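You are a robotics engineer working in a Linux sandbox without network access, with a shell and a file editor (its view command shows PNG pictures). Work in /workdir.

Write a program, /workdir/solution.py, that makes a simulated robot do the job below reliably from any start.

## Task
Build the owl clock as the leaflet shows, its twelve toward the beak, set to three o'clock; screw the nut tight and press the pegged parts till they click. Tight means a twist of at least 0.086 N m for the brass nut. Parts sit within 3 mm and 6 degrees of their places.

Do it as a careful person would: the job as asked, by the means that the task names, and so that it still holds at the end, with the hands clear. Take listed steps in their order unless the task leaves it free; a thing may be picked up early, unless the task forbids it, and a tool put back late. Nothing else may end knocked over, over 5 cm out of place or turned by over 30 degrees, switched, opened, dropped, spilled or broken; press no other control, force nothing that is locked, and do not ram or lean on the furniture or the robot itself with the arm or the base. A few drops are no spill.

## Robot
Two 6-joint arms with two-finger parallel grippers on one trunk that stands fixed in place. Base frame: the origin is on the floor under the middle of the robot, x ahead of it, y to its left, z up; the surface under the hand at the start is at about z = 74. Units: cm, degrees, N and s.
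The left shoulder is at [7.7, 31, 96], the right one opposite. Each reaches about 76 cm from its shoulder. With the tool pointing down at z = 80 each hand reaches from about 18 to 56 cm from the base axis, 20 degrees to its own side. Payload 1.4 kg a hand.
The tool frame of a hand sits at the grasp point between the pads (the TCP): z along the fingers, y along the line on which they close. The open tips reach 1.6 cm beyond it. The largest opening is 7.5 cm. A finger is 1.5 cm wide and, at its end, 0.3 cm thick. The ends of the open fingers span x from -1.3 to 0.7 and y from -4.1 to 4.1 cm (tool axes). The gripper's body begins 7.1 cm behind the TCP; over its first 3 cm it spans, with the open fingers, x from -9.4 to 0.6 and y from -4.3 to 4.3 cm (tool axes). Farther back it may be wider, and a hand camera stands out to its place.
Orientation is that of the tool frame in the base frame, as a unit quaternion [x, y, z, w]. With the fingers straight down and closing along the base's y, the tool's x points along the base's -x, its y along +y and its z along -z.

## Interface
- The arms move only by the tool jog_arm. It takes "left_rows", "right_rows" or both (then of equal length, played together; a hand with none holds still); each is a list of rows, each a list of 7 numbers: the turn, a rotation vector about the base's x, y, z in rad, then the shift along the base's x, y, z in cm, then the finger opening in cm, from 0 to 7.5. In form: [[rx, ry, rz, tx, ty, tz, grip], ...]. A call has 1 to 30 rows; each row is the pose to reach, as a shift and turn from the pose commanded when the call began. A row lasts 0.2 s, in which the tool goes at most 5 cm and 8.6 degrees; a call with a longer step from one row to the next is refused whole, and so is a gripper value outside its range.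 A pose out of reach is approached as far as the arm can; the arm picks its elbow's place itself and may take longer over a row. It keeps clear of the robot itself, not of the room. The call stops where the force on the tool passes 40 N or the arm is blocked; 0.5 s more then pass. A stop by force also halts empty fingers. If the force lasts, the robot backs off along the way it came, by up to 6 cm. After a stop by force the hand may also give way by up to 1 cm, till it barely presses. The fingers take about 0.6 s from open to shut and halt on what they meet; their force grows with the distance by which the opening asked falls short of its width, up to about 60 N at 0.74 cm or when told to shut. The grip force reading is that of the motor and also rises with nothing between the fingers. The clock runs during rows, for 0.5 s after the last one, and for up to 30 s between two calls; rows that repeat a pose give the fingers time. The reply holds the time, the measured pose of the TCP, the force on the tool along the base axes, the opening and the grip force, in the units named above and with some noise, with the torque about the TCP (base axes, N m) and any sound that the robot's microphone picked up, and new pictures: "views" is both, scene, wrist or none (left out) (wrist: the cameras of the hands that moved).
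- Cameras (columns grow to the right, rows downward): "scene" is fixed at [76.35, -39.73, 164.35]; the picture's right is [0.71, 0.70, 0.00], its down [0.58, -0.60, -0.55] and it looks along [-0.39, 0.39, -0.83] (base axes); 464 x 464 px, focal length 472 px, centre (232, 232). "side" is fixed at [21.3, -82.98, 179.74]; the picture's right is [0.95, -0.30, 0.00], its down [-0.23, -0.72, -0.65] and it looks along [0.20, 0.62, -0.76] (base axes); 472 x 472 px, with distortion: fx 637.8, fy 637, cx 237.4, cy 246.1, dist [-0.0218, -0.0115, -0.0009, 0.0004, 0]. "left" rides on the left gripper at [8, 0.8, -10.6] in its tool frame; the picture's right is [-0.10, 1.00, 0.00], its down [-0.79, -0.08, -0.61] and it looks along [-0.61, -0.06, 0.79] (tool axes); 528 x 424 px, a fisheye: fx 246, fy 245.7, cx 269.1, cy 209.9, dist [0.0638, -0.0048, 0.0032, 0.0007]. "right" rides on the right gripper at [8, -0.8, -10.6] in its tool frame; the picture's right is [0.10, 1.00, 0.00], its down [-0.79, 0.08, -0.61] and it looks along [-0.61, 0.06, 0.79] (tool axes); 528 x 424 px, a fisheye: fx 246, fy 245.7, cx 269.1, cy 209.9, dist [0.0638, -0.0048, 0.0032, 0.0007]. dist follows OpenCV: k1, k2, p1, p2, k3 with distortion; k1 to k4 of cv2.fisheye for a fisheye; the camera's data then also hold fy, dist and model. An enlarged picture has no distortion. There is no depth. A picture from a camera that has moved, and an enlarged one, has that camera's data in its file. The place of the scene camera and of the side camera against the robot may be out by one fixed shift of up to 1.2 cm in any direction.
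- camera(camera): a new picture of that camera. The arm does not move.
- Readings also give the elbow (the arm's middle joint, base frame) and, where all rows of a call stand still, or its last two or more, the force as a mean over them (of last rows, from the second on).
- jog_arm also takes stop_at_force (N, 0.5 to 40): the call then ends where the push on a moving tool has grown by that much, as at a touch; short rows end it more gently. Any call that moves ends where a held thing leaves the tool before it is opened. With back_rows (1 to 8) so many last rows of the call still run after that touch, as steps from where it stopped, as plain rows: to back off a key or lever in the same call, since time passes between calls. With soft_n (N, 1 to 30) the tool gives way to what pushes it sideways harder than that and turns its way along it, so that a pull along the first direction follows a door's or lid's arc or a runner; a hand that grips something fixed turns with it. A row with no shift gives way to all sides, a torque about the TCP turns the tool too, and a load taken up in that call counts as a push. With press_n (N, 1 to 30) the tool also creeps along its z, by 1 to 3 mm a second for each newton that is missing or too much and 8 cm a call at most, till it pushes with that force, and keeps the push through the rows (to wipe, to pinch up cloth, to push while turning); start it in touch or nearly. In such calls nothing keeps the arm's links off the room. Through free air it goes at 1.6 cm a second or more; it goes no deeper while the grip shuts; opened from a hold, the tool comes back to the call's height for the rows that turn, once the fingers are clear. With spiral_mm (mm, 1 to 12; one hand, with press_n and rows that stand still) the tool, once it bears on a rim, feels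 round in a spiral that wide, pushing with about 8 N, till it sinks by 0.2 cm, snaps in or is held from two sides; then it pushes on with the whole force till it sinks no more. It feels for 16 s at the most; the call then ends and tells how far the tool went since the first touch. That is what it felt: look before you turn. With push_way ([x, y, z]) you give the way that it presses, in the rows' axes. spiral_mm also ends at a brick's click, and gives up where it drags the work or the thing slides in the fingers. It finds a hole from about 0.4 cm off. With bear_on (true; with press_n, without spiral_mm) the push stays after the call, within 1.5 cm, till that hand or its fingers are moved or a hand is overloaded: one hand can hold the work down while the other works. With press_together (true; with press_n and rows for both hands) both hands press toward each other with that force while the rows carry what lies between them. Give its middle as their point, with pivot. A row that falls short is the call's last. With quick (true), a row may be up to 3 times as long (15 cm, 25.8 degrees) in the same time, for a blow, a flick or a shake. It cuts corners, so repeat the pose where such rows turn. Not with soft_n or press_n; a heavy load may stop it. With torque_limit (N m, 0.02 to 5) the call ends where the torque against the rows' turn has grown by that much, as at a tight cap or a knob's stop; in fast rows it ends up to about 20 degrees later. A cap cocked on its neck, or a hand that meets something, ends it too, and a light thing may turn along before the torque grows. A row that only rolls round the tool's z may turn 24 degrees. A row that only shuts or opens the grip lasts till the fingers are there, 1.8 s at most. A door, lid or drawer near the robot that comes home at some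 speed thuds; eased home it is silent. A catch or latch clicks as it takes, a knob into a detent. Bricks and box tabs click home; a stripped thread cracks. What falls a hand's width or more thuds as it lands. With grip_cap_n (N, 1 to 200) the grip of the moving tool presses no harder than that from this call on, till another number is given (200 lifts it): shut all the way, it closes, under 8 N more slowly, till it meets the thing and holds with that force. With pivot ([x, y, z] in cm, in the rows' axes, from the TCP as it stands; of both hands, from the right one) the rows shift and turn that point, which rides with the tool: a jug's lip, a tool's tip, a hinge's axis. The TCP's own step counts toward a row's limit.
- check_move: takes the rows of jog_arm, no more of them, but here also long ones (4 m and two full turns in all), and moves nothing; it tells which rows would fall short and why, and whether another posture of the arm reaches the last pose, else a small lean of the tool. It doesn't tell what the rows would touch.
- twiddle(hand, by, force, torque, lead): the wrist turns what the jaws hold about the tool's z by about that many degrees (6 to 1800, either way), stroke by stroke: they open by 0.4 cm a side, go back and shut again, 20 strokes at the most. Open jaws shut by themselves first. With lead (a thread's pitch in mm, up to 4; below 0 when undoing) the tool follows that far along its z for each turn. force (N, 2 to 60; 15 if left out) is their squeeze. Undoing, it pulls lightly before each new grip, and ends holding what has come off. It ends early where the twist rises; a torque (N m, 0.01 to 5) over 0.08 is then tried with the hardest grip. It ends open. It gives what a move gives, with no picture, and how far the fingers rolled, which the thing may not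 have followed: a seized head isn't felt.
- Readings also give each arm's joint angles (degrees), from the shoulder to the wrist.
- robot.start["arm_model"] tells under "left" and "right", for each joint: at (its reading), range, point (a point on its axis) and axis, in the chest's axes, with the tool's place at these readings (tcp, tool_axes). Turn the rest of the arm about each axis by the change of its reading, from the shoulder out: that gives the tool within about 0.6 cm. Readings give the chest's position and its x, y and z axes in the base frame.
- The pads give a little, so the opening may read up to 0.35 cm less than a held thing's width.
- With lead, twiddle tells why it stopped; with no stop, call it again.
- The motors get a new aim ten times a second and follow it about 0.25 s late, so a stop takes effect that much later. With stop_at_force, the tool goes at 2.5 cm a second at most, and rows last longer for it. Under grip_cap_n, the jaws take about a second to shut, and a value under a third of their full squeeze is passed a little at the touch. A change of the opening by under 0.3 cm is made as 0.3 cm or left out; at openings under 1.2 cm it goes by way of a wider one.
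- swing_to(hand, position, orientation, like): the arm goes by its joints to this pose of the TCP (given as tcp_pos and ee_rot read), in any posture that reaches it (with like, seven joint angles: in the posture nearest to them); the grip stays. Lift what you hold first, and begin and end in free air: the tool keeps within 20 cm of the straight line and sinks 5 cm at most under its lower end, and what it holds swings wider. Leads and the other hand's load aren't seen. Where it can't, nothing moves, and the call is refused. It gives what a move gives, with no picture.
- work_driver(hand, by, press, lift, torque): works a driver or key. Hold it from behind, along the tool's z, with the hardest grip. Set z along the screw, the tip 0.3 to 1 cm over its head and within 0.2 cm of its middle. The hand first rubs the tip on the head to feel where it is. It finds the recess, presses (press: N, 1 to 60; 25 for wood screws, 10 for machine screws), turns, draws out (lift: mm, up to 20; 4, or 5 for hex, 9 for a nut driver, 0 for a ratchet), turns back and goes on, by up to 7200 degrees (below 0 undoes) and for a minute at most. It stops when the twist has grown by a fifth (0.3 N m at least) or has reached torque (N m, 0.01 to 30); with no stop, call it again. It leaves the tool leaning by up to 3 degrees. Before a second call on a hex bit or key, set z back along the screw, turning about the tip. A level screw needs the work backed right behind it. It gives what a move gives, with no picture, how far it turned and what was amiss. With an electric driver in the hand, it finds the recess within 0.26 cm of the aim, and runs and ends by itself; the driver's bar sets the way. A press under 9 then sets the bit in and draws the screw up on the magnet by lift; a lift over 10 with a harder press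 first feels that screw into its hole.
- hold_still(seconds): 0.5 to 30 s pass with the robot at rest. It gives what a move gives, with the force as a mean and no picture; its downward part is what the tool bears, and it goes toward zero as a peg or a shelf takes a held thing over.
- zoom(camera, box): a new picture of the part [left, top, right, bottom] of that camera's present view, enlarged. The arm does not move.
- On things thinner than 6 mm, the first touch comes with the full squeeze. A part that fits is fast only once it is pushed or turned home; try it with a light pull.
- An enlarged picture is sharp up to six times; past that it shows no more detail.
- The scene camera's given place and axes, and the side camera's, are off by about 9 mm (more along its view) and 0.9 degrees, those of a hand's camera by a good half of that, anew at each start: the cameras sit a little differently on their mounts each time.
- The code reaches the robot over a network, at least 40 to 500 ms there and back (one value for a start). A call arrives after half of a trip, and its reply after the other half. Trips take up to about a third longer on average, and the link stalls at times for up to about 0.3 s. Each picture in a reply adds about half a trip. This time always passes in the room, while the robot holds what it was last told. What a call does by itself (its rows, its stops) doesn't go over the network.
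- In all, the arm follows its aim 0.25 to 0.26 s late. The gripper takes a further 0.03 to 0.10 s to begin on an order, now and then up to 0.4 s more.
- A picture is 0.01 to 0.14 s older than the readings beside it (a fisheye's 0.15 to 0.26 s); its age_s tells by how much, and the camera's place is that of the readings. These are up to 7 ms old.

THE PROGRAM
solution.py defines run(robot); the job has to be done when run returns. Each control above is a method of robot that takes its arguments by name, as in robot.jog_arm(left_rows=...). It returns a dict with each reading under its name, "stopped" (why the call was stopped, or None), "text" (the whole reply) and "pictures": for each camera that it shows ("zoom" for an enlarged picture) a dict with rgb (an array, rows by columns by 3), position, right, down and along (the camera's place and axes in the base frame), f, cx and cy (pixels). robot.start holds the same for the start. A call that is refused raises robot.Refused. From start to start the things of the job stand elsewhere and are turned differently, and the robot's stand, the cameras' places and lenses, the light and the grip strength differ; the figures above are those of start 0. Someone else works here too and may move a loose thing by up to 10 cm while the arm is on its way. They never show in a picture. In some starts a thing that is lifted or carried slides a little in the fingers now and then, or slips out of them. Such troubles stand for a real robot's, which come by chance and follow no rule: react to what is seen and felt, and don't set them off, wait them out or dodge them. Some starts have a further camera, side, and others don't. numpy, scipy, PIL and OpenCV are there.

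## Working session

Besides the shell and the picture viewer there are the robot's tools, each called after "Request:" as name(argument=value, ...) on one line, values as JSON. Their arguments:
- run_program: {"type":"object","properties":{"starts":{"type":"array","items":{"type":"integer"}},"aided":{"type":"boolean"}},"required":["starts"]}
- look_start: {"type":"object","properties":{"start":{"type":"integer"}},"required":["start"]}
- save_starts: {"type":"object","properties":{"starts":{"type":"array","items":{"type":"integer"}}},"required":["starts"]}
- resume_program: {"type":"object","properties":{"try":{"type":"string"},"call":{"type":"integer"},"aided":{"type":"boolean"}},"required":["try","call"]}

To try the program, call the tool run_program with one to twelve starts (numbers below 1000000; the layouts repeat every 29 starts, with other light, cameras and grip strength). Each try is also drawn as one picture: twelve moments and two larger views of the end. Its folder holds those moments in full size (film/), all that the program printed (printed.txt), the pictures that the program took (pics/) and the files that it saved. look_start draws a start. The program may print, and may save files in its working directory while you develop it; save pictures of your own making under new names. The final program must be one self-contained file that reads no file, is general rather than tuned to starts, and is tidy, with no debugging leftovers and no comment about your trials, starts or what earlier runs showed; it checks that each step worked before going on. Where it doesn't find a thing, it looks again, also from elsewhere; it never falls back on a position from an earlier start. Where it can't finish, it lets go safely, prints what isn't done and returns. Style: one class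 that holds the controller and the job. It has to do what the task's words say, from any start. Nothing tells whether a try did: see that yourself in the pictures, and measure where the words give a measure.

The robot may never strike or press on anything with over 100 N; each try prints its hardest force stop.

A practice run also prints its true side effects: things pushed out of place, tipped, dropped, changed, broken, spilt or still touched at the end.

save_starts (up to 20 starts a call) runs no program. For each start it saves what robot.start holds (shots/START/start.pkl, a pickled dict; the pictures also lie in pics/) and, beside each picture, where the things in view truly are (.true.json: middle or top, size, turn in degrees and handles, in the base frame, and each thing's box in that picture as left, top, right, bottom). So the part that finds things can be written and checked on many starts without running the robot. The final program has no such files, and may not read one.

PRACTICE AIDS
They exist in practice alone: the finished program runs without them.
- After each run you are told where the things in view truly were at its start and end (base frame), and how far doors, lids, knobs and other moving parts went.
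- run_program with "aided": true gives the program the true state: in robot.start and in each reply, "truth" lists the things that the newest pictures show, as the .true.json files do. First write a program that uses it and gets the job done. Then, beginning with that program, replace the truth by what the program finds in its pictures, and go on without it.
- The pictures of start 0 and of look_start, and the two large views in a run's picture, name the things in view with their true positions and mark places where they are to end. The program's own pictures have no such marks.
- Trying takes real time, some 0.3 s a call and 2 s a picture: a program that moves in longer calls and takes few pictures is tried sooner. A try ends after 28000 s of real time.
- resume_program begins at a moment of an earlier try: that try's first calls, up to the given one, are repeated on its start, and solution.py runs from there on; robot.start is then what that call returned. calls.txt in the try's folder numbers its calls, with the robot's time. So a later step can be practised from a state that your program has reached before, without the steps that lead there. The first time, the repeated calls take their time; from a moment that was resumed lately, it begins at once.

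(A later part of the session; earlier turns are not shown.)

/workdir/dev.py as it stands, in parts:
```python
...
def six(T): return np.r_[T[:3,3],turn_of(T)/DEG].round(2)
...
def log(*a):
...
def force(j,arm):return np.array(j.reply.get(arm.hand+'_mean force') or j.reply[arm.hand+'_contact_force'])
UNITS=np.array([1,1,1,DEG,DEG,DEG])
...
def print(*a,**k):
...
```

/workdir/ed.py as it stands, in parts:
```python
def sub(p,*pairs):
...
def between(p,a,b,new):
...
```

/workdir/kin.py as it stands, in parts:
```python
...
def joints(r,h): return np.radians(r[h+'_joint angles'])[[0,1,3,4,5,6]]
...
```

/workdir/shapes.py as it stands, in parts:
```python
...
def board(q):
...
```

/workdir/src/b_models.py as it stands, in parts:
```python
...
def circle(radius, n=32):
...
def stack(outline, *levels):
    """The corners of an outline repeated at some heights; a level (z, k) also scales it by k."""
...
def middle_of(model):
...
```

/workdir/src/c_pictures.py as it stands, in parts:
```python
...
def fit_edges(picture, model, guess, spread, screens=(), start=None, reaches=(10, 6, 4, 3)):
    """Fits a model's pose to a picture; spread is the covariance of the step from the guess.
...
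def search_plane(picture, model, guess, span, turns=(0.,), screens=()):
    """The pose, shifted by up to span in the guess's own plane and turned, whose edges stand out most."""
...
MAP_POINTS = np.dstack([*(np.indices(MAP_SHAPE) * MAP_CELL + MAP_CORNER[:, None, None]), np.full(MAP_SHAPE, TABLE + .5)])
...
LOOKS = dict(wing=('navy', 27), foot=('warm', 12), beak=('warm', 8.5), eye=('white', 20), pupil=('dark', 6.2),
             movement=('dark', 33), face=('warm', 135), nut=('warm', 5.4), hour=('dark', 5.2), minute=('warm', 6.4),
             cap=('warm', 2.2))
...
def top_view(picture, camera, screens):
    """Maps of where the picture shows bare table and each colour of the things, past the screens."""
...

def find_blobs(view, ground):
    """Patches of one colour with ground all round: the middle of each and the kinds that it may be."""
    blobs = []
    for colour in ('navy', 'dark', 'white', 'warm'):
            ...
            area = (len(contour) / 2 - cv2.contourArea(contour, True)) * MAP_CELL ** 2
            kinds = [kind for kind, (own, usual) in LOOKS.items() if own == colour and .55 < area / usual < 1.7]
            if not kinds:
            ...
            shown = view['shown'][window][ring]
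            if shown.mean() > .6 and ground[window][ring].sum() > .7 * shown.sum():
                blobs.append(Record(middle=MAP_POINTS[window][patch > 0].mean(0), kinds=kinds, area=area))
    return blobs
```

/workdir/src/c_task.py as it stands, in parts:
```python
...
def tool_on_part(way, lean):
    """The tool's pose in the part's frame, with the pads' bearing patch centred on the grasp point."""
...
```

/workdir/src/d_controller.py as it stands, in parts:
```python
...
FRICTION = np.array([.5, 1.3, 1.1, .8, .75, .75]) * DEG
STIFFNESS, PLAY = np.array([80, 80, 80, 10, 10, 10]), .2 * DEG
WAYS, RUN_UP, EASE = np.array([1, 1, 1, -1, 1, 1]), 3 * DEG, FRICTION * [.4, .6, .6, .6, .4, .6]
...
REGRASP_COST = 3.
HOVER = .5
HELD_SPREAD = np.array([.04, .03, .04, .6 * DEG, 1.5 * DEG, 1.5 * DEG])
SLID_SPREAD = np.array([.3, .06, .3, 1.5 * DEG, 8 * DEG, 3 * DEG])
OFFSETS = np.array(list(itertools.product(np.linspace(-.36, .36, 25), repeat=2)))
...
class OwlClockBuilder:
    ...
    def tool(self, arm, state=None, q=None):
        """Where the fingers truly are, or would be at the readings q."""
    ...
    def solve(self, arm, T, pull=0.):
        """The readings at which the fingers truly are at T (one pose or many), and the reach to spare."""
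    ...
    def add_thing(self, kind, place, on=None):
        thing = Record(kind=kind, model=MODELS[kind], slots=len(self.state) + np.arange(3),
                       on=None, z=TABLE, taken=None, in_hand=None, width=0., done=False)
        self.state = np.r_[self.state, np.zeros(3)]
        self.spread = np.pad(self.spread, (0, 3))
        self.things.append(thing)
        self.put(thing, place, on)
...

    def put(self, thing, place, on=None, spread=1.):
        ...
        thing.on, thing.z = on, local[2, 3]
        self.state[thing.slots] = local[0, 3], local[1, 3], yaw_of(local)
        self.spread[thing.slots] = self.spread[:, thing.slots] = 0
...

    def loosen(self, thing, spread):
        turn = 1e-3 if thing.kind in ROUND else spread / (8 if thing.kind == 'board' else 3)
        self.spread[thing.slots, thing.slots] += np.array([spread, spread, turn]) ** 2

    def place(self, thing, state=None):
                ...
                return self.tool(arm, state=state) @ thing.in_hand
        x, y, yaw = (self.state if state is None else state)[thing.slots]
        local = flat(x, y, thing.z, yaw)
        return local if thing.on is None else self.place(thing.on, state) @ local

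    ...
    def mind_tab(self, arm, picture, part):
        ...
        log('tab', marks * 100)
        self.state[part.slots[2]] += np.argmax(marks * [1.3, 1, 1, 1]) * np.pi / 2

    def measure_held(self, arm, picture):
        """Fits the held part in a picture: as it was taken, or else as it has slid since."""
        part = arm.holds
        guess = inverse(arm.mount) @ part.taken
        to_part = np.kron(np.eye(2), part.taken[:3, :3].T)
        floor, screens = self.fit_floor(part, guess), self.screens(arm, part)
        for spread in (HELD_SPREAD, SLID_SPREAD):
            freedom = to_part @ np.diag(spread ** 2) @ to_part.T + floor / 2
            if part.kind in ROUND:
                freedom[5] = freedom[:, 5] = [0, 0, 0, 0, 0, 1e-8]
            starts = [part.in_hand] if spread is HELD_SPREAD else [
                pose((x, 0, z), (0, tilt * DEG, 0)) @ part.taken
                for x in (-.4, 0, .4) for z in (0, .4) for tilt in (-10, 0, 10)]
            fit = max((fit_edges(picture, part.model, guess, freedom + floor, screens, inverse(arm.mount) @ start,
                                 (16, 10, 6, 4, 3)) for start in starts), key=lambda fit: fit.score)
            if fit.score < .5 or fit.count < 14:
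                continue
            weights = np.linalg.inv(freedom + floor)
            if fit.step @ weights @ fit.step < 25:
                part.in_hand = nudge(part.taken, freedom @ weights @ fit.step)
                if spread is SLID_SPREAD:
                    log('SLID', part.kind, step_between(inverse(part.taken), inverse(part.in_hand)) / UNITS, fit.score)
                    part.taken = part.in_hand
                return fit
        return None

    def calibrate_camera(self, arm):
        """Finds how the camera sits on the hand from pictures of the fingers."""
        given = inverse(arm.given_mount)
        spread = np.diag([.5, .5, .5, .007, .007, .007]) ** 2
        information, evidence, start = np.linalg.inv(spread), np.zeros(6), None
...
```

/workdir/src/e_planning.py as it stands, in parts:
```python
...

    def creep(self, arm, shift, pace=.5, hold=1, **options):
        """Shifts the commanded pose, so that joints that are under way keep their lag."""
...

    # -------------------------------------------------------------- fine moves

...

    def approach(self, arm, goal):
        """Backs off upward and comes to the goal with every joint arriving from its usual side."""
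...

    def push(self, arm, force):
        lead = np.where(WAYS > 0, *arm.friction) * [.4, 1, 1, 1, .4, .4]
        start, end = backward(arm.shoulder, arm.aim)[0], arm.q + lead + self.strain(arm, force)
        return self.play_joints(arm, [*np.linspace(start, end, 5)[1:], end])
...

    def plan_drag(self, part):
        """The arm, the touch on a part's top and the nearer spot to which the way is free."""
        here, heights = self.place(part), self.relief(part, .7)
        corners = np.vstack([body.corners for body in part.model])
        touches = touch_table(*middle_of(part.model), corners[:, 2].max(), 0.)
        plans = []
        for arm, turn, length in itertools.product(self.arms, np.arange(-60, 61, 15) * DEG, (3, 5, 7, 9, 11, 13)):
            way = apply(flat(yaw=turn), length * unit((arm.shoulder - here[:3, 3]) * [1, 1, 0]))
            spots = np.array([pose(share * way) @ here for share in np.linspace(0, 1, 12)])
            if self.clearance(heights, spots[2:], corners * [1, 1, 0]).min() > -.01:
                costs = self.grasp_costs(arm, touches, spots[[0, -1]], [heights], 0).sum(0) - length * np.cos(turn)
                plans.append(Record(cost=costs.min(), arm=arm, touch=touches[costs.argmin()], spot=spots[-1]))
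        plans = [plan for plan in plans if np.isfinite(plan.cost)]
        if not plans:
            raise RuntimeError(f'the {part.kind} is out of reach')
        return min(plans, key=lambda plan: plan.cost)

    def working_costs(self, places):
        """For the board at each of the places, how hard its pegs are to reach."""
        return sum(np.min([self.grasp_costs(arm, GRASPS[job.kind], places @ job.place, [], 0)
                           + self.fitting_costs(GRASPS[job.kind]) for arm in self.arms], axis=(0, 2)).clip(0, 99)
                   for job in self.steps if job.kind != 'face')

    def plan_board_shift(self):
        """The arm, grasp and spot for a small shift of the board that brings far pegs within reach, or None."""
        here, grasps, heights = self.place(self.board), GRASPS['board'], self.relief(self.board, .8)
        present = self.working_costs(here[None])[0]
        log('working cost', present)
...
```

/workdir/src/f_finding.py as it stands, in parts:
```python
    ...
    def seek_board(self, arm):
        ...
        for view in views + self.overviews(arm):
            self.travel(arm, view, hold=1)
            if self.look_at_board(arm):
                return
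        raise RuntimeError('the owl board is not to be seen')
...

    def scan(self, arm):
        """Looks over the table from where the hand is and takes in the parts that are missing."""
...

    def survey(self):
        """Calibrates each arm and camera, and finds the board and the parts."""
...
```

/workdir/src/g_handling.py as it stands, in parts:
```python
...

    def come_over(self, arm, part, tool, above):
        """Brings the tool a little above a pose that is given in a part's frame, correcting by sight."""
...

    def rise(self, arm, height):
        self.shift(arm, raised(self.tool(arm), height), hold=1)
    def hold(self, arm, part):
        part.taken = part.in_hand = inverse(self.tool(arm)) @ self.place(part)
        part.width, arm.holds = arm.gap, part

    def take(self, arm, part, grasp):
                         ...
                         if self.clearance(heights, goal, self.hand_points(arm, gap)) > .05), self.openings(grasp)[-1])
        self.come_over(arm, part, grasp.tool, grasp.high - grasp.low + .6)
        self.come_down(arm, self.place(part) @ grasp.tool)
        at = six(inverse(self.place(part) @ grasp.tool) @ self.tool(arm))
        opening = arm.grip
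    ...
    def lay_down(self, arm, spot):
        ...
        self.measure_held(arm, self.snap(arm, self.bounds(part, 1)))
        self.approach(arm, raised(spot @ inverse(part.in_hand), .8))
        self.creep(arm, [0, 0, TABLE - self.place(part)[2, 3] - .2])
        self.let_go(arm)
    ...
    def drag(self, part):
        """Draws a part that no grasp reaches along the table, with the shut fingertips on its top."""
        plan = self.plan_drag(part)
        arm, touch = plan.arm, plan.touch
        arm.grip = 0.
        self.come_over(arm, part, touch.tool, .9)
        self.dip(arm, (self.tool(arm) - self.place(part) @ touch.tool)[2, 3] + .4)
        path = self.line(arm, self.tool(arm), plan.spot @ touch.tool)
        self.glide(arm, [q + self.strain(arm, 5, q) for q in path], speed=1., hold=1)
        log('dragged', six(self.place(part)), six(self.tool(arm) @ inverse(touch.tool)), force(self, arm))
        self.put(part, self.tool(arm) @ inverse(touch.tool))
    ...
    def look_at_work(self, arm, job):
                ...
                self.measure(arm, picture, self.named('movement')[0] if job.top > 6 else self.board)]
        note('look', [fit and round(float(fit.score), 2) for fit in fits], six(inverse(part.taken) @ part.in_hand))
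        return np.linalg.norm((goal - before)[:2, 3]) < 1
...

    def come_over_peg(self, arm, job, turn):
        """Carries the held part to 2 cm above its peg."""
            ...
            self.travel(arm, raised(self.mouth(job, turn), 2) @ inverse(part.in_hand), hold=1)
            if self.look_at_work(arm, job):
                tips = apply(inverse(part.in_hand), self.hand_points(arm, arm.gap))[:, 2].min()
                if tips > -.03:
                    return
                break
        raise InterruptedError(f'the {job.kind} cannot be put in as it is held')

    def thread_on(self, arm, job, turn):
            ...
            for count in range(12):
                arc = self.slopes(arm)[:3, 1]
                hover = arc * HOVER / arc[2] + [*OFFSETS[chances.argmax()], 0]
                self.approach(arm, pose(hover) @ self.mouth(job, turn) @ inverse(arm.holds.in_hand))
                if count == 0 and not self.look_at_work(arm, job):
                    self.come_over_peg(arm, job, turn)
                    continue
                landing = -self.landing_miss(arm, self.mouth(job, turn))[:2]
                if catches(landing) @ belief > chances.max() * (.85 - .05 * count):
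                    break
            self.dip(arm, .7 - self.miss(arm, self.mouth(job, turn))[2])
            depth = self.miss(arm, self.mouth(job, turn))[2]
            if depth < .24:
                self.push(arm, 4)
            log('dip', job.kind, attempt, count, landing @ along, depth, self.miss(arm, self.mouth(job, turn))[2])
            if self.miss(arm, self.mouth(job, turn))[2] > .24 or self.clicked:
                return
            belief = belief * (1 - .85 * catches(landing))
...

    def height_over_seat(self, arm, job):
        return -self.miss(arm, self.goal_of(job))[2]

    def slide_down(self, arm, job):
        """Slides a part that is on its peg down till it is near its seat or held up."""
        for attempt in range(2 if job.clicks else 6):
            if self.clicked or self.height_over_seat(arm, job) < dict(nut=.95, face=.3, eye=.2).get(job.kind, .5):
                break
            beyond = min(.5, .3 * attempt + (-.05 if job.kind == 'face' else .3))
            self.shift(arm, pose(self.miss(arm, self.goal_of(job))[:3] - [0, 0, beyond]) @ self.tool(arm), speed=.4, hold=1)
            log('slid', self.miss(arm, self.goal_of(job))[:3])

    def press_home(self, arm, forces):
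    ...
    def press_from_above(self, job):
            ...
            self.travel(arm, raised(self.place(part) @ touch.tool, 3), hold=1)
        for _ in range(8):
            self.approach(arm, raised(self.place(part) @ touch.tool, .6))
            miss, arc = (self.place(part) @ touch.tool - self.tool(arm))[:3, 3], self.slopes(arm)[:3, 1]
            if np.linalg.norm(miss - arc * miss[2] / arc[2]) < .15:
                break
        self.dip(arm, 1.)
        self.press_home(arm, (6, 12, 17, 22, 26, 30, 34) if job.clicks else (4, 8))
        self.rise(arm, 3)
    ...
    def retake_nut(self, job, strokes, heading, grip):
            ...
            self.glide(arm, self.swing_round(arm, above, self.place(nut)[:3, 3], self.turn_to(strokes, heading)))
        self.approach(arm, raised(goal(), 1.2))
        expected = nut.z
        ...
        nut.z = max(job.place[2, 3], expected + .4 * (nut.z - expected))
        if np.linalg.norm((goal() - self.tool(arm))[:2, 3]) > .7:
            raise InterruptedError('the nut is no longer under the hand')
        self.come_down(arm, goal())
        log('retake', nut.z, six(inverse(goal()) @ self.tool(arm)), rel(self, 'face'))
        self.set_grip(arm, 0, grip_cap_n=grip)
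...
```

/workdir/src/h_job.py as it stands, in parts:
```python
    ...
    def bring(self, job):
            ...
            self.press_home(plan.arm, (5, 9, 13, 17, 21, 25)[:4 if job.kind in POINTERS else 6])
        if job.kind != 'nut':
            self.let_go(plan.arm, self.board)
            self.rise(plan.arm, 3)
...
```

```bash
cd /workdir && cp -r src tmp/src027 && python3 - <<'E'
from ed import *
D,P,F,G,H,C='src/d_controller.py','src/e_planning.py','src/f_finding.py','src/g_handling.py','src/h_job.py','src/c_pictures.py'
# --- six numbers a thing
sub(D,
("""        thing = Record(kind=kind, model=MODELS[kind], slots=len(self.state) + np.arange(3),
                       on=None, z=TABLE, taken=None, in_hand=None, width=0., done=False)
        self.state = np.r_[self.state, np.zeros(3)]
        self.spread = np.pad(self.spread, (0, 3))
""","""        \"\"\"Gives a thing six slots in the filter: x, y and yaw, and a rise and two tilts that are mostly nil.\"\"\"
        thing = Record(kind=kind, model=MODELS[kind], slots=len(self.state) + np.arange(6),
                       on=None, z=TABLE, taken=None, in_hand=None, width=0., done=False)
        self.state = np.r_[self.state, np.zeros(6)]
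        self.spread = np.pad(self.spread, (0, 6))
"""),
("self.state[thing.slots] = local[0, 3], local[1, 3], yaw_of(local)","self.state[thing.slots] = local[0, 3], local[1, 3], yaw_of(local), 0, 0, 0"),
("""        self.spread[thing.slots, thing.slots] += np.array([spread, spread, turn]) ** 2
""","""        self.spread[thing.slots, thing.slots] += np.array([spread, spread, turn, 0, 0, 0]) ** 2

    def tilt(self, thing, place):
        \"\"\"Takes the thing to lie tilted as this pose is, at a height that is known only roughly.\"\"\"
        self.state[thing.slots[4:]] = step_between(self.place(thing), place)[3:5]
        self.spread[thing.slots[3:], thing.slots[3:]] += np.array([.3, .08, .08]) ** 2
"""),
("""        x, y, yaw = (self.state if state is None else state)[thing.slots]
        local = flat(x, y, thing.z, yaw)
""","""        x, y, yaw, rise, *tilts = (self.state if state is None else state)[thing.slots]
        local = flat(x, y, thing.z + rise, yaw) @ pose(turn=(*tilts, 0))
"""),
("HELD_SPREAD = np.array([.04, .03, .04,","HELD_SPREAD = np.array([.04, .06, .04,"),
("SLID_SPREAD = np.array([.3, .06, .3,","SLID_SPREAD = np.array([.3, .08, .3,"),
("self.state[part.slots[2]] += np.argmax","self.state[part.slots[2]] += np.argmax"))
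between(D,"    def measure_held(self, arm, picture):","    def calibrate_camera",'''    def measure_held(self, arm, picture):
        """Fits the held part in a picture: as it was taken, unless it fits clearly better as having slid."""
        def fit_with(spread, starts, reaches):
            freedom = to_part @ np.diag(spread ** 2) @ to_part.T + floor / 2
            if part.kind in ROUND:
                freedom[5] = freedom[:, 5] = [0, 0, 0, 0, 0, 1e-8]
            fit = max((fit_edges(picture, part.model, guess, freedom + floor, screens, inverse(arm.mount) @ start, reaches)
                       for start in starts), key=lambda fit: fit.score)
            weighed = np.linalg.solve(freedom + floor, fit.step)
            fit.in_hand = nudge(part.taken, freedom @ weighed)
            fit.score *= fit.count >= 14 and fit.step @ weighed < 20
            return fit

        part = arm.holds
        guess, to_part = inverse(arm.mount) @ part.taken, np.kron(np.eye(2), part.taken[:3, :3].T)
        floor, screens = self.fit_floor(part, guess), self.screens(arm, part)
        fit = max((fit_with(HELD_SPREAD, [part.in_hand], reaches) for reaches in ((4, 3), (10, 6, 4, 3))),
                  key=lambda fit: fit.score)
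        if fit.score < .85:
            slid = fit_with(SLID_SPREAD, [pose((x, 0, z), (0, tilt * DEG, 0)) @ part.taken for x in (-.5, 0, .5)
                                          for z in (0, .5) for tilt in (-10, 0, 10)], (16, 10, 6, 4, 3))
            if slid.score > max(.5, fit.score + .12):
                log('SLID', part.kind, step_between(inverse(part.taken), inverse(slid.in_hand)) / UNITS, fit.score, slid.score)
                fit, part.taken, part.slid = slid, slid.in_hand, True
        if fit.score < .5:
            return None
        part.in_hand = fit.in_hand
        return fit

''')
sub(D,("taken=None, in_hand=None, width=0., done=False","taken=None, in_hand=None, slid=False, width=0., done=False"))
# --- fine moves
between(P,"    def approach(self, arm, goal):","    def push(self, arm, force):",'''    def slopes(self, arm, q):
        """How fast the tool rises as each joint turns."""
        heights = np.array([self.tool(arm, q=q + change)[2, 3] for change in np.vstack([np.zeros(6), 1e-4 * np.eye(6)])])
        return (heights[1:] - heights[0]) / 1e-4

    def approach(self, arm, goal, height):
        """Backs off upward and comes to stand a height above a goal, by the shoulder alone short of it.

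        Every joint arrives from its usual side, so that its friction and backlash are known.
        """
        side = (WAYS < 0).astype(int), np.arange(6)
        q = self.joints_for(arm, goal, WAYS)
        q[1] += height / self.slopes(arm, q)[1]
        end = q + arm.friction[side]
        away = end - WAYS * (RUN_UP + 2 * FRICTION)
        rising = np.where([0, 1, 1, 0, 0, 0], away, backward(arm.shoulder, arm.aim)[0])
        arm.approaches += 1
        self.play_joints(arm, [rising, away, away, *np.linspace(end - WAYS * RUN_UP, end, 6), end, end - WAYS * EASE])
        arm.pull = WAYS
        note('approach', (q - arm.q) / DEG, self.landing(arm, goal))
        arm.friction[side] += np.clip(q - arm.q, -.8 * DEG, .8 * DEG) / min(8, .7 + arm.approaches)

    def landing(self, arm, goal, load=np.eye(4)):
        """How far off the tool, or a load in it, will be when the shoulder alone has brought it down to a goal."""
        q = arm.q.copy()
        for _ in range(2):
            q[1] += (goal - self.tool(arm, q=q) @ load)[2, 3] / self.slopes(arm, q)[1]
        return (self.tool(arm, q=q) @ load - goal)[:2, 3]

    def dip(self, arm, depth):
        """Lowers the tool by the shoulder alone, while friction holds the other joints."""
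        rest = backward(arm.shoulder, arm.aim)[0]
        end = rest.copy()
        end[1] = max(rest[1], arm.q[1] + arm.friction[0, 1]) - depth / self.slopes(arm, arm.q)[1]
        return self.play_joints(arm, [*np.linspace(rest, end, 7)[1:], end])

    def come_down(self, arm, goal, height, slack=.2):
        """After an approach, approaches anew till the tool will land near the goal, and lowers it there."""
        for _ in range(6):
            if np.linalg.norm(self.landing(arm, goal)) < slack:
                break
            self.approach(arm, goal, height)
        for share in (.93, 1, 1):
            depth = (self.tool(arm) - goal)[2, 3]
            if depth > .07:
                self.dip(arm, share * depth)
        note('down', (goal - self.tool(arm))[:3, 3])

    def strain(self, arm, force, q):
        """By how much each motor has to be set off from its joint to press straight down with a force."""
        return -force * self.slopes(arm, q) / 100 / STIFFNESS

''')
sub(P,("arm.q + lead + self.strain(arm, force)","arm.q + lead + self.strain(arm, force, arm.q)"))
between(P,"    def plan_drag(self, part):","    def working_costs",'''    def plan_drag(self, part):
        """The arm, the touch behind a part or else on its top, and the nearer spot to which the way is free."""
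        here, heights, plans = self.place(part), self.relief(part, .7), []
        points = np.vstack([body.points for body in part.model])
        for arm, turn in itertools.product(self.arms, np.arange(-60, 61, 15) * DEG):
            outward = np.arctan2(*(here[:3, 3] - arm.shoulder)[1::-1]) + turn
            along = flat(*middle_of(part.model), 0, outward - yaw_of(here))
            ahead, aside, up = apply(inverse(along), points).T
            edge = ahead[np.abs(aside) < 1].max()
            touches = [Record(width=1., cost=cost + abs(side) / 20, tool=along @ tool_on_part(
                           Record(x=x, y=0, heading=side * DEG, low=z, high=z), lean))
                       for x, z, cost in ((edge + .8, .1, 0), (edge - .5, up.max(), 15), (0, up.max(), 20))
                       for side in (-50, -25, 0, 25, 50) for lean in LEANS]
            for length in range(3, 16, 2):
                spots = pose(here[:3, 3]) @ np.array([flat(-share * length * np.cos(outward), -share * length * np.sin(outward))
                                                      for share in np.linspace(0, 1, 16)]) @ pose(turn=here[:3, :3])
                if self.clearance(heights, spots[2:], points[::3] * [1, 1, 0]).min() < -.01:
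                    break
                costs = self.grasp_costs(arm, touches, spots[[0, -1]], [heights], 0).sum(0)
                costs += [touch.cost - length * np.cos(turn) for touch in touches]
                plans.append(Record(cost=costs.min(), arm=arm, touch=touches[costs.argmin()], spot=spots[-1]))
        plans = [plan for plan in plans if np.isfinite(plan.cost)]
        if not plans:
            raise RuntimeError(f'the {part.kind} is out of reach')
        return min(plans, key=lambda plan: plan.cost)

''')
sub(P,("""                spots = pose(here[:3, 3]) @ np.array([flat(-share * length * np.cos(outward), -share * length * np.sin(outward))
                                                      for share in np.linspace(0, 1, 16)]) @ pose(turn=here[:3, :3])
""","""                spots = np.array([pose(apply(flat(yaw=outward), [-way, 0, 0])) @ here for way in np.linspace(0, length, 16)])
"""))
# --- handling
between(G,"    def come_over(self, arm, part, tool, above):","    def rise(self",'''    def reach_for(self, arm, part, tool, height):
        """Brings the tool down from a height to a pose that is given in a part's frame, correcting by sight."""
        planned = self.place(part)
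        self.travel(arm, raised(planned @ tool, 5), hold=1)
        if part.on:
            self.look_at_board(arm)
        if not self.look_at(arm, part, 1.8):
            self.lose(part, 'is not where it was')
        change = step_between(planned, self.place(part))
        if np.linalg.norm(change[:2]) > 1.2 or abs(change[5]) > 12 * DEG:
            raise InterruptedError(f'the {part.kind} lies a little elsewhere')
        self.approach(arm, self.place(part) @ tool, height)
        if not (self.look_at(arm, part) or self.look_at(arm, part, 1.)):
            self.lose(part, 'has gone from under the hand')
        self.come_down(arm, self.place(part) @ tool, height)

''')
sub(G,
("""        self.come_over(arm, part, grasp.tool, grasp.high - grasp.low + .6)
        self.come_down(arm, self.place(part) @ grasp.tool)
""","""        self.reach_for(arm, part, grasp.tool, grasp.high - grasp.low + .6)
"""),
("part.width, arm.holds = arm.gap, part","part.width, part.slid, arm.holds = arm.gap, False, part"),
("self.approach(arm, raised(spot @ inverse(part.in_hand), .8))\n        self.creep(arm, [0, 0, TABLE - self.place(part)[2, 3] - .2])",
 "self.approach(arm, spot @ inverse(part.in_hand), .8)\n        self.dip(arm, self.place(part)[2, 3] - TABLE + .2)"),
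('''"""Draws a part that no grasp reaches along the table, with the shut fingertips on its top."""''','''"""Draws a part that no grasp reaches along the table with the fingertips."""'''),
("""        arm.grip = 0.
        self.come_over(arm, part, touch.tool, .9)
        self.dip(arm, (self.tool(arm) - self.place(part) @ touch.tool)[2, 3] + .4)
""","""        arm.grip = touch.width
        self.reach_for(arm, part, touch.tool, 1.6)
        self.push(arm, 4)
"""),
("q + self.strain(arm, 5, q) for q in path], speed=1.","q + self.strain(arm, 4, q) for q in path], speed=1."),
("log('dragged', six(self.place(part))","log('dragged', arm.hand, touch.cost, six(self.place(part))"),
("""            if self.look_at_work(arm, job):
                tips = apply(inverse(part.in_hand), self.hand_points(arm, arm.gap))[:, 2].min()
                if tips > -.03:
                    return
                break
""","""            if self.look_at_work(arm, job):
                return
"""),
("""        note('look',""","""        tips = apply(inverse(part.in_hand), self.hand_points(arm, arm.gap))[:, 2].min()
        if tips < -.03 or part.slid and job.kind in POINTERS + ('cap',):
            raise InterruptedError(f'the {job.kind} has slid in the fingers')
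        note('look',"""),
("""                arc = self.slopes(arm)[:3, 1]
                hover = arc * HOVER / arc[2] + [*OFFSETS[chances.argmax()], 0]
                self.approach(arm, pose(hover) @ self.mouth(job, turn) @ inverse(arm.holds.in_hand))
""","""                aim = flat(*OFFSETS[chances.argmax()]) @ self.mouth(job, turn)
                self.approach(arm, aim @ inverse(arm.holds.in_hand), HOVER)
"""),
("landing = -self.landing_miss(arm, self.mouth(job, turn))[:2]","landing = self.landing(arm, self.mouth(job, turn), arm.holds.in_hand)"),
("""            self.dip(arm, .7 - self.miss(arm, self.mouth(job, turn))[2])
            depth = self.miss(arm, self.mouth(job, turn))[2]
            if depth < .24:
                self.push(arm, 4)
            log('dip', job.kind, attempt, count, landing @ along, depth, self.miss(arm, self.mouth(job, turn))[2])
            if self.miss(arm, self.mouth(job, turn))[2] > .24 or self.clicked:
""","""            self.dip(arm, .7 - self.depth(arm, job))
            depth = self.depth(arm, job)
            if self.depth(arm, job) < ON_PEG + .08 and not self.clicked:
                self.push(arm, 4)
            log('dip', job.kind, attempt, count, landing @ along, depth, self.depth(arm, job))
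            if self.depth(arm, job) > ON_PEG or self.clicked:
"""),
("""    def come_over_peg(self""","""    def depth(self, arm, job):
        \"\"\"How far the held part has passed the top of its peg or shaft.\"\"\"
        return (self.mouth(job, 0) - self.place(arm.holds))[2, 3]

    def come_over_peg(self"""),
("""    def height_over_seat(self, arm, job):
        return -self.miss(arm, self.goal_of(job))[2]

""",""),
("""            if self.clicked or self.height_over_seat(arm, job) < dict(nut=.95, face=.3, eye=.2).get(job.kind, .5):
                break
            beyond = min(.5, .3 * attempt + (-.05 if job.kind == 'face' else .3))
            self.shift(arm, pose(self.miss(arm, self.goal_of(job))[:3] - [0, 0, beyond]) @ self.tool(arm), speed=.4, hold=1)
            log('slid', self.miss(arm, self.goal_of(job))[:3])
""","""            left = (self.goal_of(job) - self.place(arm.holds))[:3, 3]
            if self.clicked or -left[2] < dict(nut=.95, face=.3, eye=.2).get(job.kind, .5):
                break
            beyond = min(.5, .3 * attempt + (-.05 if job.kind == 'face' else .3))
            self.shift(arm, pose(left - [0, 0, beyond]) @ self.tool(arm), speed=.4, hold=1)
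            log('slid', (self.goal_of(job) - self.place(arm.holds))[:3, 3])
"""),
("""        for _ in range(8):
            self.approach(arm, raised(self.place(part) @ touch.tool, .6))
            miss, arc = (self.place(part) @ touch.tool - self.tool(arm))[:3, 3], self.slopes(arm)[:3, 1]
            if np.linalg.norm(miss - arc * miss[2] / arc[2]) < .15:
                break
        self.dip(arm, 1.)
""","""        self.approach(arm, self.place(part) @ touch.tool, .6)
        self.come_down(arm, self.place(part) @ touch.tool, .6, .12)
"""),
("self.approach(arm, raised(goal(), 1.2))","self.approach(arm, goal(), 1.2)"),
("""        if np.linalg.norm((goal() - self.tool(arm))[:2, 3]) > .7:
            raise InterruptedError('the nut is no longer under the hand')
        self.come_down(arm, goal())
""","""        if np.linalg.norm(self.landing(arm, goal())) > 1.:
            raise InterruptedError('the nut is no longer under the hand')
        self.come_down(arm, goal(), 1.2)
"""))
sub(D,("HOVER = .5\n","HOVER, ON_PEG = .5, .3\n"))
between(P,"    def creep(self","    # -------------------------------------------------------------- fine moves","")
sub(H,
("""        if job.kind != 'nut':
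            self.let_go""","""        if not self.clicked and self.look_at_held(plan.arm) and self.depth(plan.arm, job) < ON_PEG:
            job.part = None
            raise InterruptedError(f'the {job.kind} has not gone onto its peg')
        if job.kind != 'nut':
            self.let_go"""),
("if not self.clicked and self.look_at_held(plan.arm) and self.depth","if not self.clicked and self.measure_held(plan.arm, self.snap(plan.arm, self.bounds(plan.part, 1))) and self.depth"))
# --- stray parts
sub(C,
('''def find_blobs(view, ground):
    """Patches of one colour with ground all round: the middle of each and the kinds that it may be."""
''','''def find_blobs(view):
    """Patches of one colour: the middle of each, the kinds that it may be, and whether it lies free."""
    ground = view['bare'] | view['blue']
'''),
("if own == colour and .55 < area / usual < 1.7]","if own == colour and .3 < area / usual < 2.2]"),
("""            if shown.mean() > .6 and ground[window][ring].sum() > .7 * shown.sum():
                blobs.append(Record(middle=MAP_POINTS[window][patch > 0].mean(0), kinds=kinds, area=area))
""","""            free = shown.mean() > .6 and ground[window][ring].sum() > .7 * shown.sum()
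            blobs.append(Record(middle=MAP_POINTS[window][patch > 0].mean(0), kinds=kinds, area=area, free=free))
"""))
between(F,"    def scan(self, arm):","    def survey(self):",'''    def scan(self, arm, near=None):
        """Looks over the table from where the hand is and takes in the parts that are missing.

        Round the place near, a part may also lie on or against other things.
        """
        picture = self.snap(arm)
        self.measure(arm, picture, self.board, 1.)
        back, eye = inverse(self.camera(arm)), self.camera(arm)[:3, 3]
        known = [(thing.model[4 * (thing is self.board):], back @ self.place(thing), 0) for thing in self.lying()]
        blobs = find_blobs(top_view(picture, self.camera(arm), self.hand_screens(arm) + known))
        for blob in sorted(blobs, key=lambda blob: (not blob.free, np.linalg.norm(blob.middle - eye))):
            stray = near is not None and np.linalg.norm((blob.middle - near)[:2]) < 16
            if not stray:
                blob.kinds = [kind for kind in blob.kinds if blob.free and .55 < blob.area / LOOKS[kind][1] < 1.7]
            if np.linalg.norm(blob.middle - eye) < 56 and any(map(self.missing, blob.kinds)):
                self.identify(arm, blob, stray)

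    def identify(self, arm, blob, stray):
        """Takes an enlarged picture of a blob and adds the part whose model fits it best."""
        def spot_at(z):
            return blob.middle + (camera[:3, 3] - blob.middle) * (z - TABLE) / (camera[2, 3] - blob.middle[2])

        picture = self.snap(arm, blob.middle + stack(circle(np.sqrt(blob.area) * .7 + 2 + 2 * stray), 0))
        camera, screens = self.camera(arm), self.hand_screens(arm)
        local = apply(inverse(self.place(self.board)), spot_at(TABLE + 1.2))
        on = self.board if any((plate.planes @ [*local[:2], .6, 1]).max() < 0 for plate in self.board.model[:4]) else None
        rests = [(TABLE + 1.2 * bool(on), True)]
        if stray:
            rests += [(rests[0][0] + rise, False) for rise in (.5, 1.6)]
        fits = []
        for kind, (z, level) in itertools.product(blob.kinds, rests):
            model = MODELS[kind]
            guess = inverse(camera) @ flat(*(spot_at(z)[:2] - middle_of(model)), z)
            turns = [0.] if kind in ROUND else np.arange(0, 360, 8) * DEG
            start = search_plane(picture, model, guess, 1.4 + stray, turns, screens)
            spread = np.r_[.5, .5, (.2, .01, .01) if level else (.5, .15, .15), 1e-3 if kind in ROUND else .15]
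            fit = fit_edges(picture, model, start, np.diag(spread ** 2), screens, None, (10, 6, 4, 3) if level else (16, 10, 6, 4, 3))
            fits.append((fit.score + .12 * level, fit.score, kind, z, level, camera @ fit.pose))
        _, score, kind, z, level, found = max(fits, key=lambda fit: fit[0])
        log('blob', blob.middle[:2], round(blob.area, 1), stray, kind, round(float(score), 2), level, six(found))
        if (score > .6 and self.missing(kind)
                and all(np.linalg.norm((self.place(other) - found)[:2, 3]) > 2.3 for other in self.named(kind))):
            part = self.add_thing(kind, flat(*found[:2, 3], z if level else found[2, 3], yaw_of(found)), on)
            if not level:
                self.tilt(part, found)
            if not self.measure(arm, picture, part, .4):
                self.forget(part)
            elif kind == 'movement':
                self.mind_tab(arm, picture, part)

''')
sub(F,("""            self.travel(arm, view, hold=1)
            self.scan(arm)
        if self.missing(kind):""","""            self.travel(arm, view, hold=1)
            self.scan(arm, near)
        if self.missing(kind):"""))
E
python3 -c "import dev"; grep -n "miss(\|come_over(\|creep\|height_over" src/*.py; cat t2.py | head -30
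```

```text
from dev import *
from lay import layout
print(len(FINGER_POINTS))
for n in map(int,sys.argv[1:]):
    j=OwlClockBuilder(Record(start=pickle.load(open(f'shots/{n}/start.pkl','rb'))))
    for t in layout(n):j.add_thing(NAMES[t['name']],truepose(t))
    j.board=j.named('board')[0];out=[];t0=time.time();b=j.plan_board_shift()
    if b:j.put(j.board,b.spot)
    for job in leaflet_steps():
        part=[p for p in j.named(job.kind) if not p.done][0];s=job.kind+':'
        for k in range(4):
            p=j.plan(job,part)
            if not np.isfinite(p.cost):
                try:d=j.plan_drag(part)
                except RuntimeError:s+='NONE';break
                s+=f'DRAG{d.touch.lean/DEG:.0f}({d.spot[0,3]:.0f},{d.spot[1,3]:.0f})';j.put(part,d.spot);continue
            s+=f"{p.arm.hand[0]}{p.grasp.lean/DEG:.0f}"
            if p.spot is None:s+=f"={p.cost:.1f}";break
            s+=f"({p.spot[0,3]:.0f},{p.spot[1,3]:.0f})";j.put(part,p.spot)
        j.put(part,j.goal_of(job),j.board);part.done=True;out.append(s)
    print(n,round(time.time()-t0),' '.join(out))
```

```bash
cd /workdir && sed -i "s/DRAG{d.touch.lean\/DEG:.0f}/DRAG{d.arm.hand[0]}{d.touch.cost:.0f}/" t2.py && (python3 t2.py 0 1 2 3 4 5 6 7 > tmp/a.txt 2>&1 & python3 t2.py 8 9 10 11 12 13 14 > tmp/b.txt 2>&1; wait); cat tmp/a.txt tmp/b.txt | grep -E "^[0-9]+ [0-9]+ |Error|line" | python3 -c "
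import sys,re
for l in sys.stdin:
    w=l.split();print(w[:2],[x for x in w[2:] if 'DRAG' in x or 'NONE' in x or '=' not in x or float(x.split('=')[1])>9 or x.count('(')>1])"
```

```text
['0', '23'] []
['1', '22'] []
['2', '14'] []
['3', '11'] []
['4', '18'] ['wing:DRAGr1(54,-20)r0(54,-20)r45=16.6']
['5', '18'] []
['6', '17'] ['wing:DRAGr0(55,-25)r0(38,-14)l16=2.6']
['7', '12'] []
['8', '19'] []
['9', '21'] ['wing:DRAGr0(54,-26)r8(36,-10)l8=0.1']
['10', '10'] []
['11', '9'] []
['12', '10'] ['wing:r0(40,-16)l32=10.5']
['13', '20'] []
['14', '12'] []
```

Request:
run_program(starts=[4,9,11,12], aided=true)

```text
start 4: the program ran to its end; ended at 1892 s after 974 calls; force stops 0; side effects: none; picture: runs/028_start4/film.png
truly, at the start (base frame, cm): owl board middle [57.4, 9.4, 75.4], turned 1.0 degrees; clock face middle [57.7, 41.2, 74.7], turned -102.0 degrees; eye disc middle [58.2, -37.5, 74.4], turned 53.0 degrees; eye disc middle [41.3, -15.4, 74.4], turned 40.0 degrees; clock movement middle [39.5, 60.3, 76.6], turned -166.0 degrees; brass nut middle [45.3, 37.1, 74.4], turned -137.0 degrees; hour hand middle [39.2, 40.3, 74.4], turned 57.0 degrees; minute hand middle [54.6, 27.4, 74.4], turned -81.0 degrees; centre cap middle [42.2, 23.6, 74.5], turned -87.0 degrees; owl wing middle [67.9, -27.7, 74.4], turned 27.0 degrees; owl pupil middle [61.4, -13.6, 74.7], turned 146.0 degrees; owl foot middle [39.2, -30.9, 74.5], turned 99.0 degrees; owl wing middle [52.5, -12.5, 74.4], turned 107.0 degrees; owl pupil middle [41.7, -25.6, 74.7], turned 70.0 degrees; owl foot middle [55.6, -29.7, 74.5], turned 67.0 degrees; owl beak middle [33.2, -29.8, 74.6], turned -30.0 degrees
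truly, at the end (base frame, cm): owl board middle [53.6, 8.6, 75.4], turned -22.0 degrees; clock face middle [52.1, 5.0, 77.5], turned -28.0 degrees; eye disc middle [52.9, 16.9, 75.7], turned -14.0 degrees; eye disc middle [59.7, 14.3, 75.7], turned 63.0 degrees; clock movement middle [52.4, 5.6, 77.8], turned -21.0 degrees; brass nut middle [52.1, 4.9, 77.6], turned 165.0 degrees; hour hand middle [53.4, 4.4, 78.5], turned -21.0 degrees; minute hand middle [52.9, 6.9, 79.4], turned -21.0 degrees; centre cap middle [52.1, 4.9, 80.4], turned -107.0 degrees; owl wing middle [43.9, 8.0, 75.7], turned -21.0 degrees; owl pupil middle [53.0, 16.9, 76.8], turned 94.0 degrees; owl foot middle [45.8, -1.7, 75.7], turned -22.0 degrees; owl wing middle [60.3, 1.6, 75.7], turned -21.0 degrees; owl pupil middle [59.7, 14.3, 76.8], turned 110.0 degrees; owl foot middle [52.2, -4.2, 75.7], turned -22.0 degrees; owl beak middle [55.0, 12.1, 75.8], turned -21.0 degrees
[149] Trying again: the wing has not gone onto its peg.
[250] Trying again: the foot is not where it was.
[580] Trying again: the movement has not gone onto its peg.
[849] Trying again: the nut does not show on the shaft.
[972] The owl clock is built.
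[974] END {'wing': [[1.2, 1.0], [1.2, 1.0]], 'foot': [[1.2, 0.0], [1.2, 0.0]], 'beak': [[1.2, 1.0]], 'eye': [[1.2, 8.0], [1.2, 85.0]], 'pupil': [[2.1, 116.0], [2.1, 132.0]], 'movement': [[1.2, 1.0]], 'face': [[2.8, -6.0]], 'nut': [[3.2, -173.0]], 'hour': [[4.1, -89.0]], 'minute': [[5.0, 1.0]], 'cap': [[5.8, -85.0]]}

start 9: the program ran to its end; ended at 2143 s after 942 calls; force stops 0; side effects: none; picture: runs/028_start9/film.png
truly, at the start (base frame, cm): owl board middle [41.2, 6.9, 75.4], turned -87.0 degrees; clock face middle [47.4, 54.6, 74.7], turned 62.0 degrees; eye disc middle [33.0, -17.2, 74.4], turned -131.0 degrees; eye disc middle [43.9, -43.6, 74.4], turned -15.0 degrees; clock movement middle [42.6, 27.9, 76.6], turned -115.0 degrees; brass nut middle [29.5, 48.4, 74.4], turned 16.0 degrees; hour hand middle [63.2, 27.3, 74.4], turned 38.0 degrees; minute hand middle [30.7, 25.9, 74.4], turned -82.0 degrees; centre cap middle [36.9, 36.0, 74.5], turned -11.0 degrees; owl wing middle [62.3, 0.1, 74.4], turned 145.0 degrees; owl pupil middle [37.6, -32.7, 74.7], turned 159.0 degrees; owl foot middle [47.4, -21.9, 74.5], turned 101.0 degrees; owl wing middle [69.5, -23.6, 74.4], turned 156.0 degrees; owl pupil middle [49.1, -33.2, 74.7], turned -125.0 degrees; owl foot middle [33.7, -44.5, 74.5], turned 50.0 degrees; owl beak middle [42.6, -31.4, 74.6], turned -59.0 degrees
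truly, at the end (base frame, cm): owl board middle [41.1, 6.8, 75.4], turned -87.0 degrees; clock face middle [37.2, 6.6, 77.5], turned -87.0 degrees; eye disc middle [48.8, 3.6, 75.7], turned -114.0 degrees; eye disc middle [48.5, 10.8, 75.7], turned 50.0 degrees; clock movement middle [37.9, 6.6, 77.8], turned -87.0 degrees; brass nut middle [37.2, 6.6, 77.6], turned 72.0 degrees; hour hand middle [37.2, 5.2, 78.5], turned -89.0 degrees; minute hand middle [39.3, 6.7, 79.4], turned -87.0 degrees; centre cap middle [37.2, 6.6, 80.4], turned -6.0 degrees; owl wing middle [37.5, -2.2, 75.7], turned -87.0 degrees; owl pupil middle [48.8, 3.6, 76.8], turned -168.0 degrees; owl foot middle [28.6, 9.5, 75.7], turned -87.0 degrees; owl wing middle [36.6, 15.4, 75.7], turned -87.0 degrees; owl pupil middle [48.5, 10.8, 76.8], turned 97.0 degrees; owl foot middle [28.9, 2.8, 75.7], turned -87.0 degrees; owl beak middle [44.9, 7.0, 75.8], turned -87.0 degrees
[339] Trying again: the eye has gone from under the hand.
[565] Trying again: the movement is not on its peg.
[940] The owl clock is built.
[942] END {'wing': [[1.2, 0.0], [1.2, 0.0]], 'foot': [[1.2, 0.0], [1.2, 0.0]], 'beak': [[1.2, 0.0]], 'eye': [[1.2, -27.0], [1.2, 137.0]], 'pupil': [[2.1, -81.0], [2.1, -176.0]], 'movement': [[1.2, 0.0]], 'face': [[2.8, 0.0]], 'nut': [[3.2, 159.0]], 'hour': [[4.1, -92.0]], 'minute': [[5.0, 0.0]], 'cap': [[5.8, 81.0]]}

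start 11: the program ran to its end; ended at 1316 s after 807 calls; force stops 4, the hardest at 131 N; side effects: none; picture: runs/028_start11/film.png
truly, at the start (base frame, cm): owl board middle [49.0, 5.0, 75.4], turned -90.0 degrees; clock face middle [47.4, 29.1, 74.7], turned -104.0 degrees; eye disc middle [69.6, 15.1, 74.4], turned 124.0 degrees; eye disc middle [69.9, -39.2, 74.4], turned 160.0 degrees; clock movement middle [44.4, 51.6, 76.6], turned 43.0 degrees; brass nut middle [32.6, 21.0, 74.4], turned -132.0 degrees; hour hand middle [34.5, 42.2, 74.4], turned 38.0 degrees; minute hand middle [57.8, 28.1, 74.4], turned 14.0 degrees; centre cap middle [73.8, 23.6, 74.5], turned 147.0 degrees; owl wing middle [52.2, -14.0, 74.4], turned -76.0 degrees; owl pupil middle [37.6, -21.1, 74.7], turned -175.0 degrees; owl foot middle [42.8, -11.1, 74.5], turned -72.0 degrees; owl wing middle [55.1, -27.9, 74.4], turned 44.0 degrees; owl pupil middle [66.3, -16.9, 74.7], turned 91.0 degrees; owl foot middle [37.4, -32.0, 74.5], turned 144.0 degrees; owl beak middle [41.3, -39.2, 74.6], turned -111.0 degrees
truly, at the end (base frame, cm): owl board middle [47.1, 9.8, 75.4], turned -95.0 degrees; clock face middle [47.4, 29.1, 74.7], turned -104.0 degrees; eye disc middle [54.2, 5.5, 75.7], turned 96.0 degrees; eye disc middle [54.9, 12.6, 75.7], turned 104.0 degrees; clock movement middle [44.4, 51.6, 76.6], turned 43.0 degrees; brass nut middle [32.6, 21.0, 74.4], turned -132.0 degrees; hour hand middle [34.5, 42.2, 74.4], turned 38.0 degrees; minute hand middle [57.8, 28.1, 74.4], turned 14.0 degrees; centre cap middle [73.8, 23.6, 74.5], turned 147.0 degrees; owl wing middle [42.2, 1.4, 75.7], turned -95.0 degrees; owl pupil middle [52.9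, 2.4, 76.4], turned -162.0 degrees; owl foot middle [35.0, 14.3, 75.7], turned -95.0 degrees; owl wing middle [43.8, 18.9, 75.7], turned -95.0 degrees; owl pupil middle [70.3, -21.8, 74.7], turned 69.0 degrees; owl foot middle [34.4, 7.5, 75.6], turned -96.0 degrees; owl beak middle [50.9, 9.4, 75.8], turned -96.0 degrees
[327] Trying again: the eye has slid in the fingers.
[397] Trying again: the eye is not on its peg.
[631] Trying again: the pupil does not find its peg.
[639] Trying again: the pupil is not where it was laid down.
[682] Trying again: the fingers have missed the pupil.
[698] Trying again: the fingers have missed the pupil.
[711] Trying again: the fingers have missed the pupil.
[725] Trying again: the fingers have missed the pupil.
[738] Trying again: the fingers have missed the pupil.
[743] Trying again: the pupil has gone from under the hand.
[758] Trying again: the fingers have missed the pupil.
[770] Trying again: the fingers have missed the pupil.
[782] Trying again: the fingers have missed the pupil.
[785] Trying again: the pupil is not where it was.
[800] Trying again: the fingers have missed the pupil.
[802] Trying again: the pupil lies a little elsewhere.
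[802] Giving up: the pupil cannot be put in its place. Not done: pupil, pupil, movement, face, nut, hour, minute, cap.
[804] END {'wing': [[1.2, 0.0], [1.2, 0.0]], 'foot': [[1.2, 0.0], [1.2, -1.0]], 'beak': [[1.2, -1.0]], 'eye': [[1.2, -169.0], [1.2, -161.0]], 'pupil': [[0.9, -67.0]], 'movement': [], 'face': [], 'nut': [], 'hour': [], 'minute': [], 'cap': []}

start 12: the program ran to its end; ended at 1656 s after 734 calls; force stops 0; side effects: none; picture: runs/028_start12/film.png
truly, at the start (base frame, cm): owl board middle [47.0, 5.1, 75.4], turned 1.0 degrees; clock face middle [52.2, 37.9, 74.7], turned -155.0 degrees; eye disc middle [69.0, -16.6, 74.4], turned -10.0 degrees; eye disc middle [64.1, -6.5, 74.4], turned -64.0 degrees; clock movement middle [37.2, 29.9, 76.6], turned 9.0 degrees; brass nut middle [32.2, 37.8, 74.4], turned 171.0 degrees; hour hand middle [39.2, 51.7, 74.4], turned -135.0 degrees; minute hand middle [30.4, 19.9, 74.4], turned -30.0 degrees; centre cap middle [37.6, 22.4, 74.5], turned 95.0 degrees; owl wing middle [37.2, -36.0, 74.4], turned 102.0 degrees; owl pupil middle [39.4, -27.9, 74.7], turned -76.0 degrees; owl foot middle [38.4, -22.3, 74.5], turned -60.0 degrees; owl wing middle [68.6, -32.9, 74.4], turned -145.0 degrees; owl pupil middle [34.0, -15.1, 74.7], turned 34.0 degrees; owl foot middle [48.2, -16.0, 74.5], turned -87.0 degrees; owl beak middle [47.9, -22.8, 74.6], turned 16.0 degrees
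truly, at the end (base frame, cm): owl board middle [46.9, 5.1, 75.4], turned 1.0 degrees; clock face middle [47.0, 1.2, 77.5], turned -3.0 degrees; eye disc middle [43.2, 12.6, 75.7], turned -9.0 degrees; eye disc middle [50.3, 12.8, 75.7], turned -53.0 degrees; clock movement middle [47.0, 1.9, 77.8], turned 2.0 degrees; brass nut middle [47.0, 1.2, 77.6], turned -141.0 degrees; hour hand middle [48.4, 1.1, 78.5], turned -2.0 degrees; minute hand middle [47.0, 3.3, 79.4], turned 1.0 degrees; centre cap middle [47.0, 1.2, 80.4], turned 172.0 degrees; owl wing middle [55.8, 1.3, 75.7], turned 1.0 degrees; owl pupil middle [43.2, 12.6, 76.8], turned -73.0 degrees; owl foot middle [50.6, -7.2, 75.7], turned 1.0 degrees; owl wing middle [38.2, 0.9, 75.7], turned 1.0 degrees; owl pupil middle [50.4, 12.7, 76.8], turned 96.0 degrees; owl foot middle [43.8, -7.4, 75.7], turned 1.0 degrees; owl beak middle [46.8, 8.9, 75.8], turned 1.0 degrees
[732] The owl clock is built.
[734] END {'wing': [[1.2, 0.0], [1.2, 0.0]], 'foot': [[1.2, 0.0], [1.2, 0.0]], 'beak': [[1.2, 0.0]], 'eye': [[1.2, -10.0], [1.2, -54.0]], 'pupil': [[2.1, -74.0], [2.1, 95.0]], 'movement': [[1.2, 1.0]], 'face': [[2.8, -4.0]], 'nut': [[3.2, -142.0]], 'hour': [[4.1, -93.0]], 'minute': [[5.0, 0.0]], 'cap': [[5.8, 171.0]]}
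```

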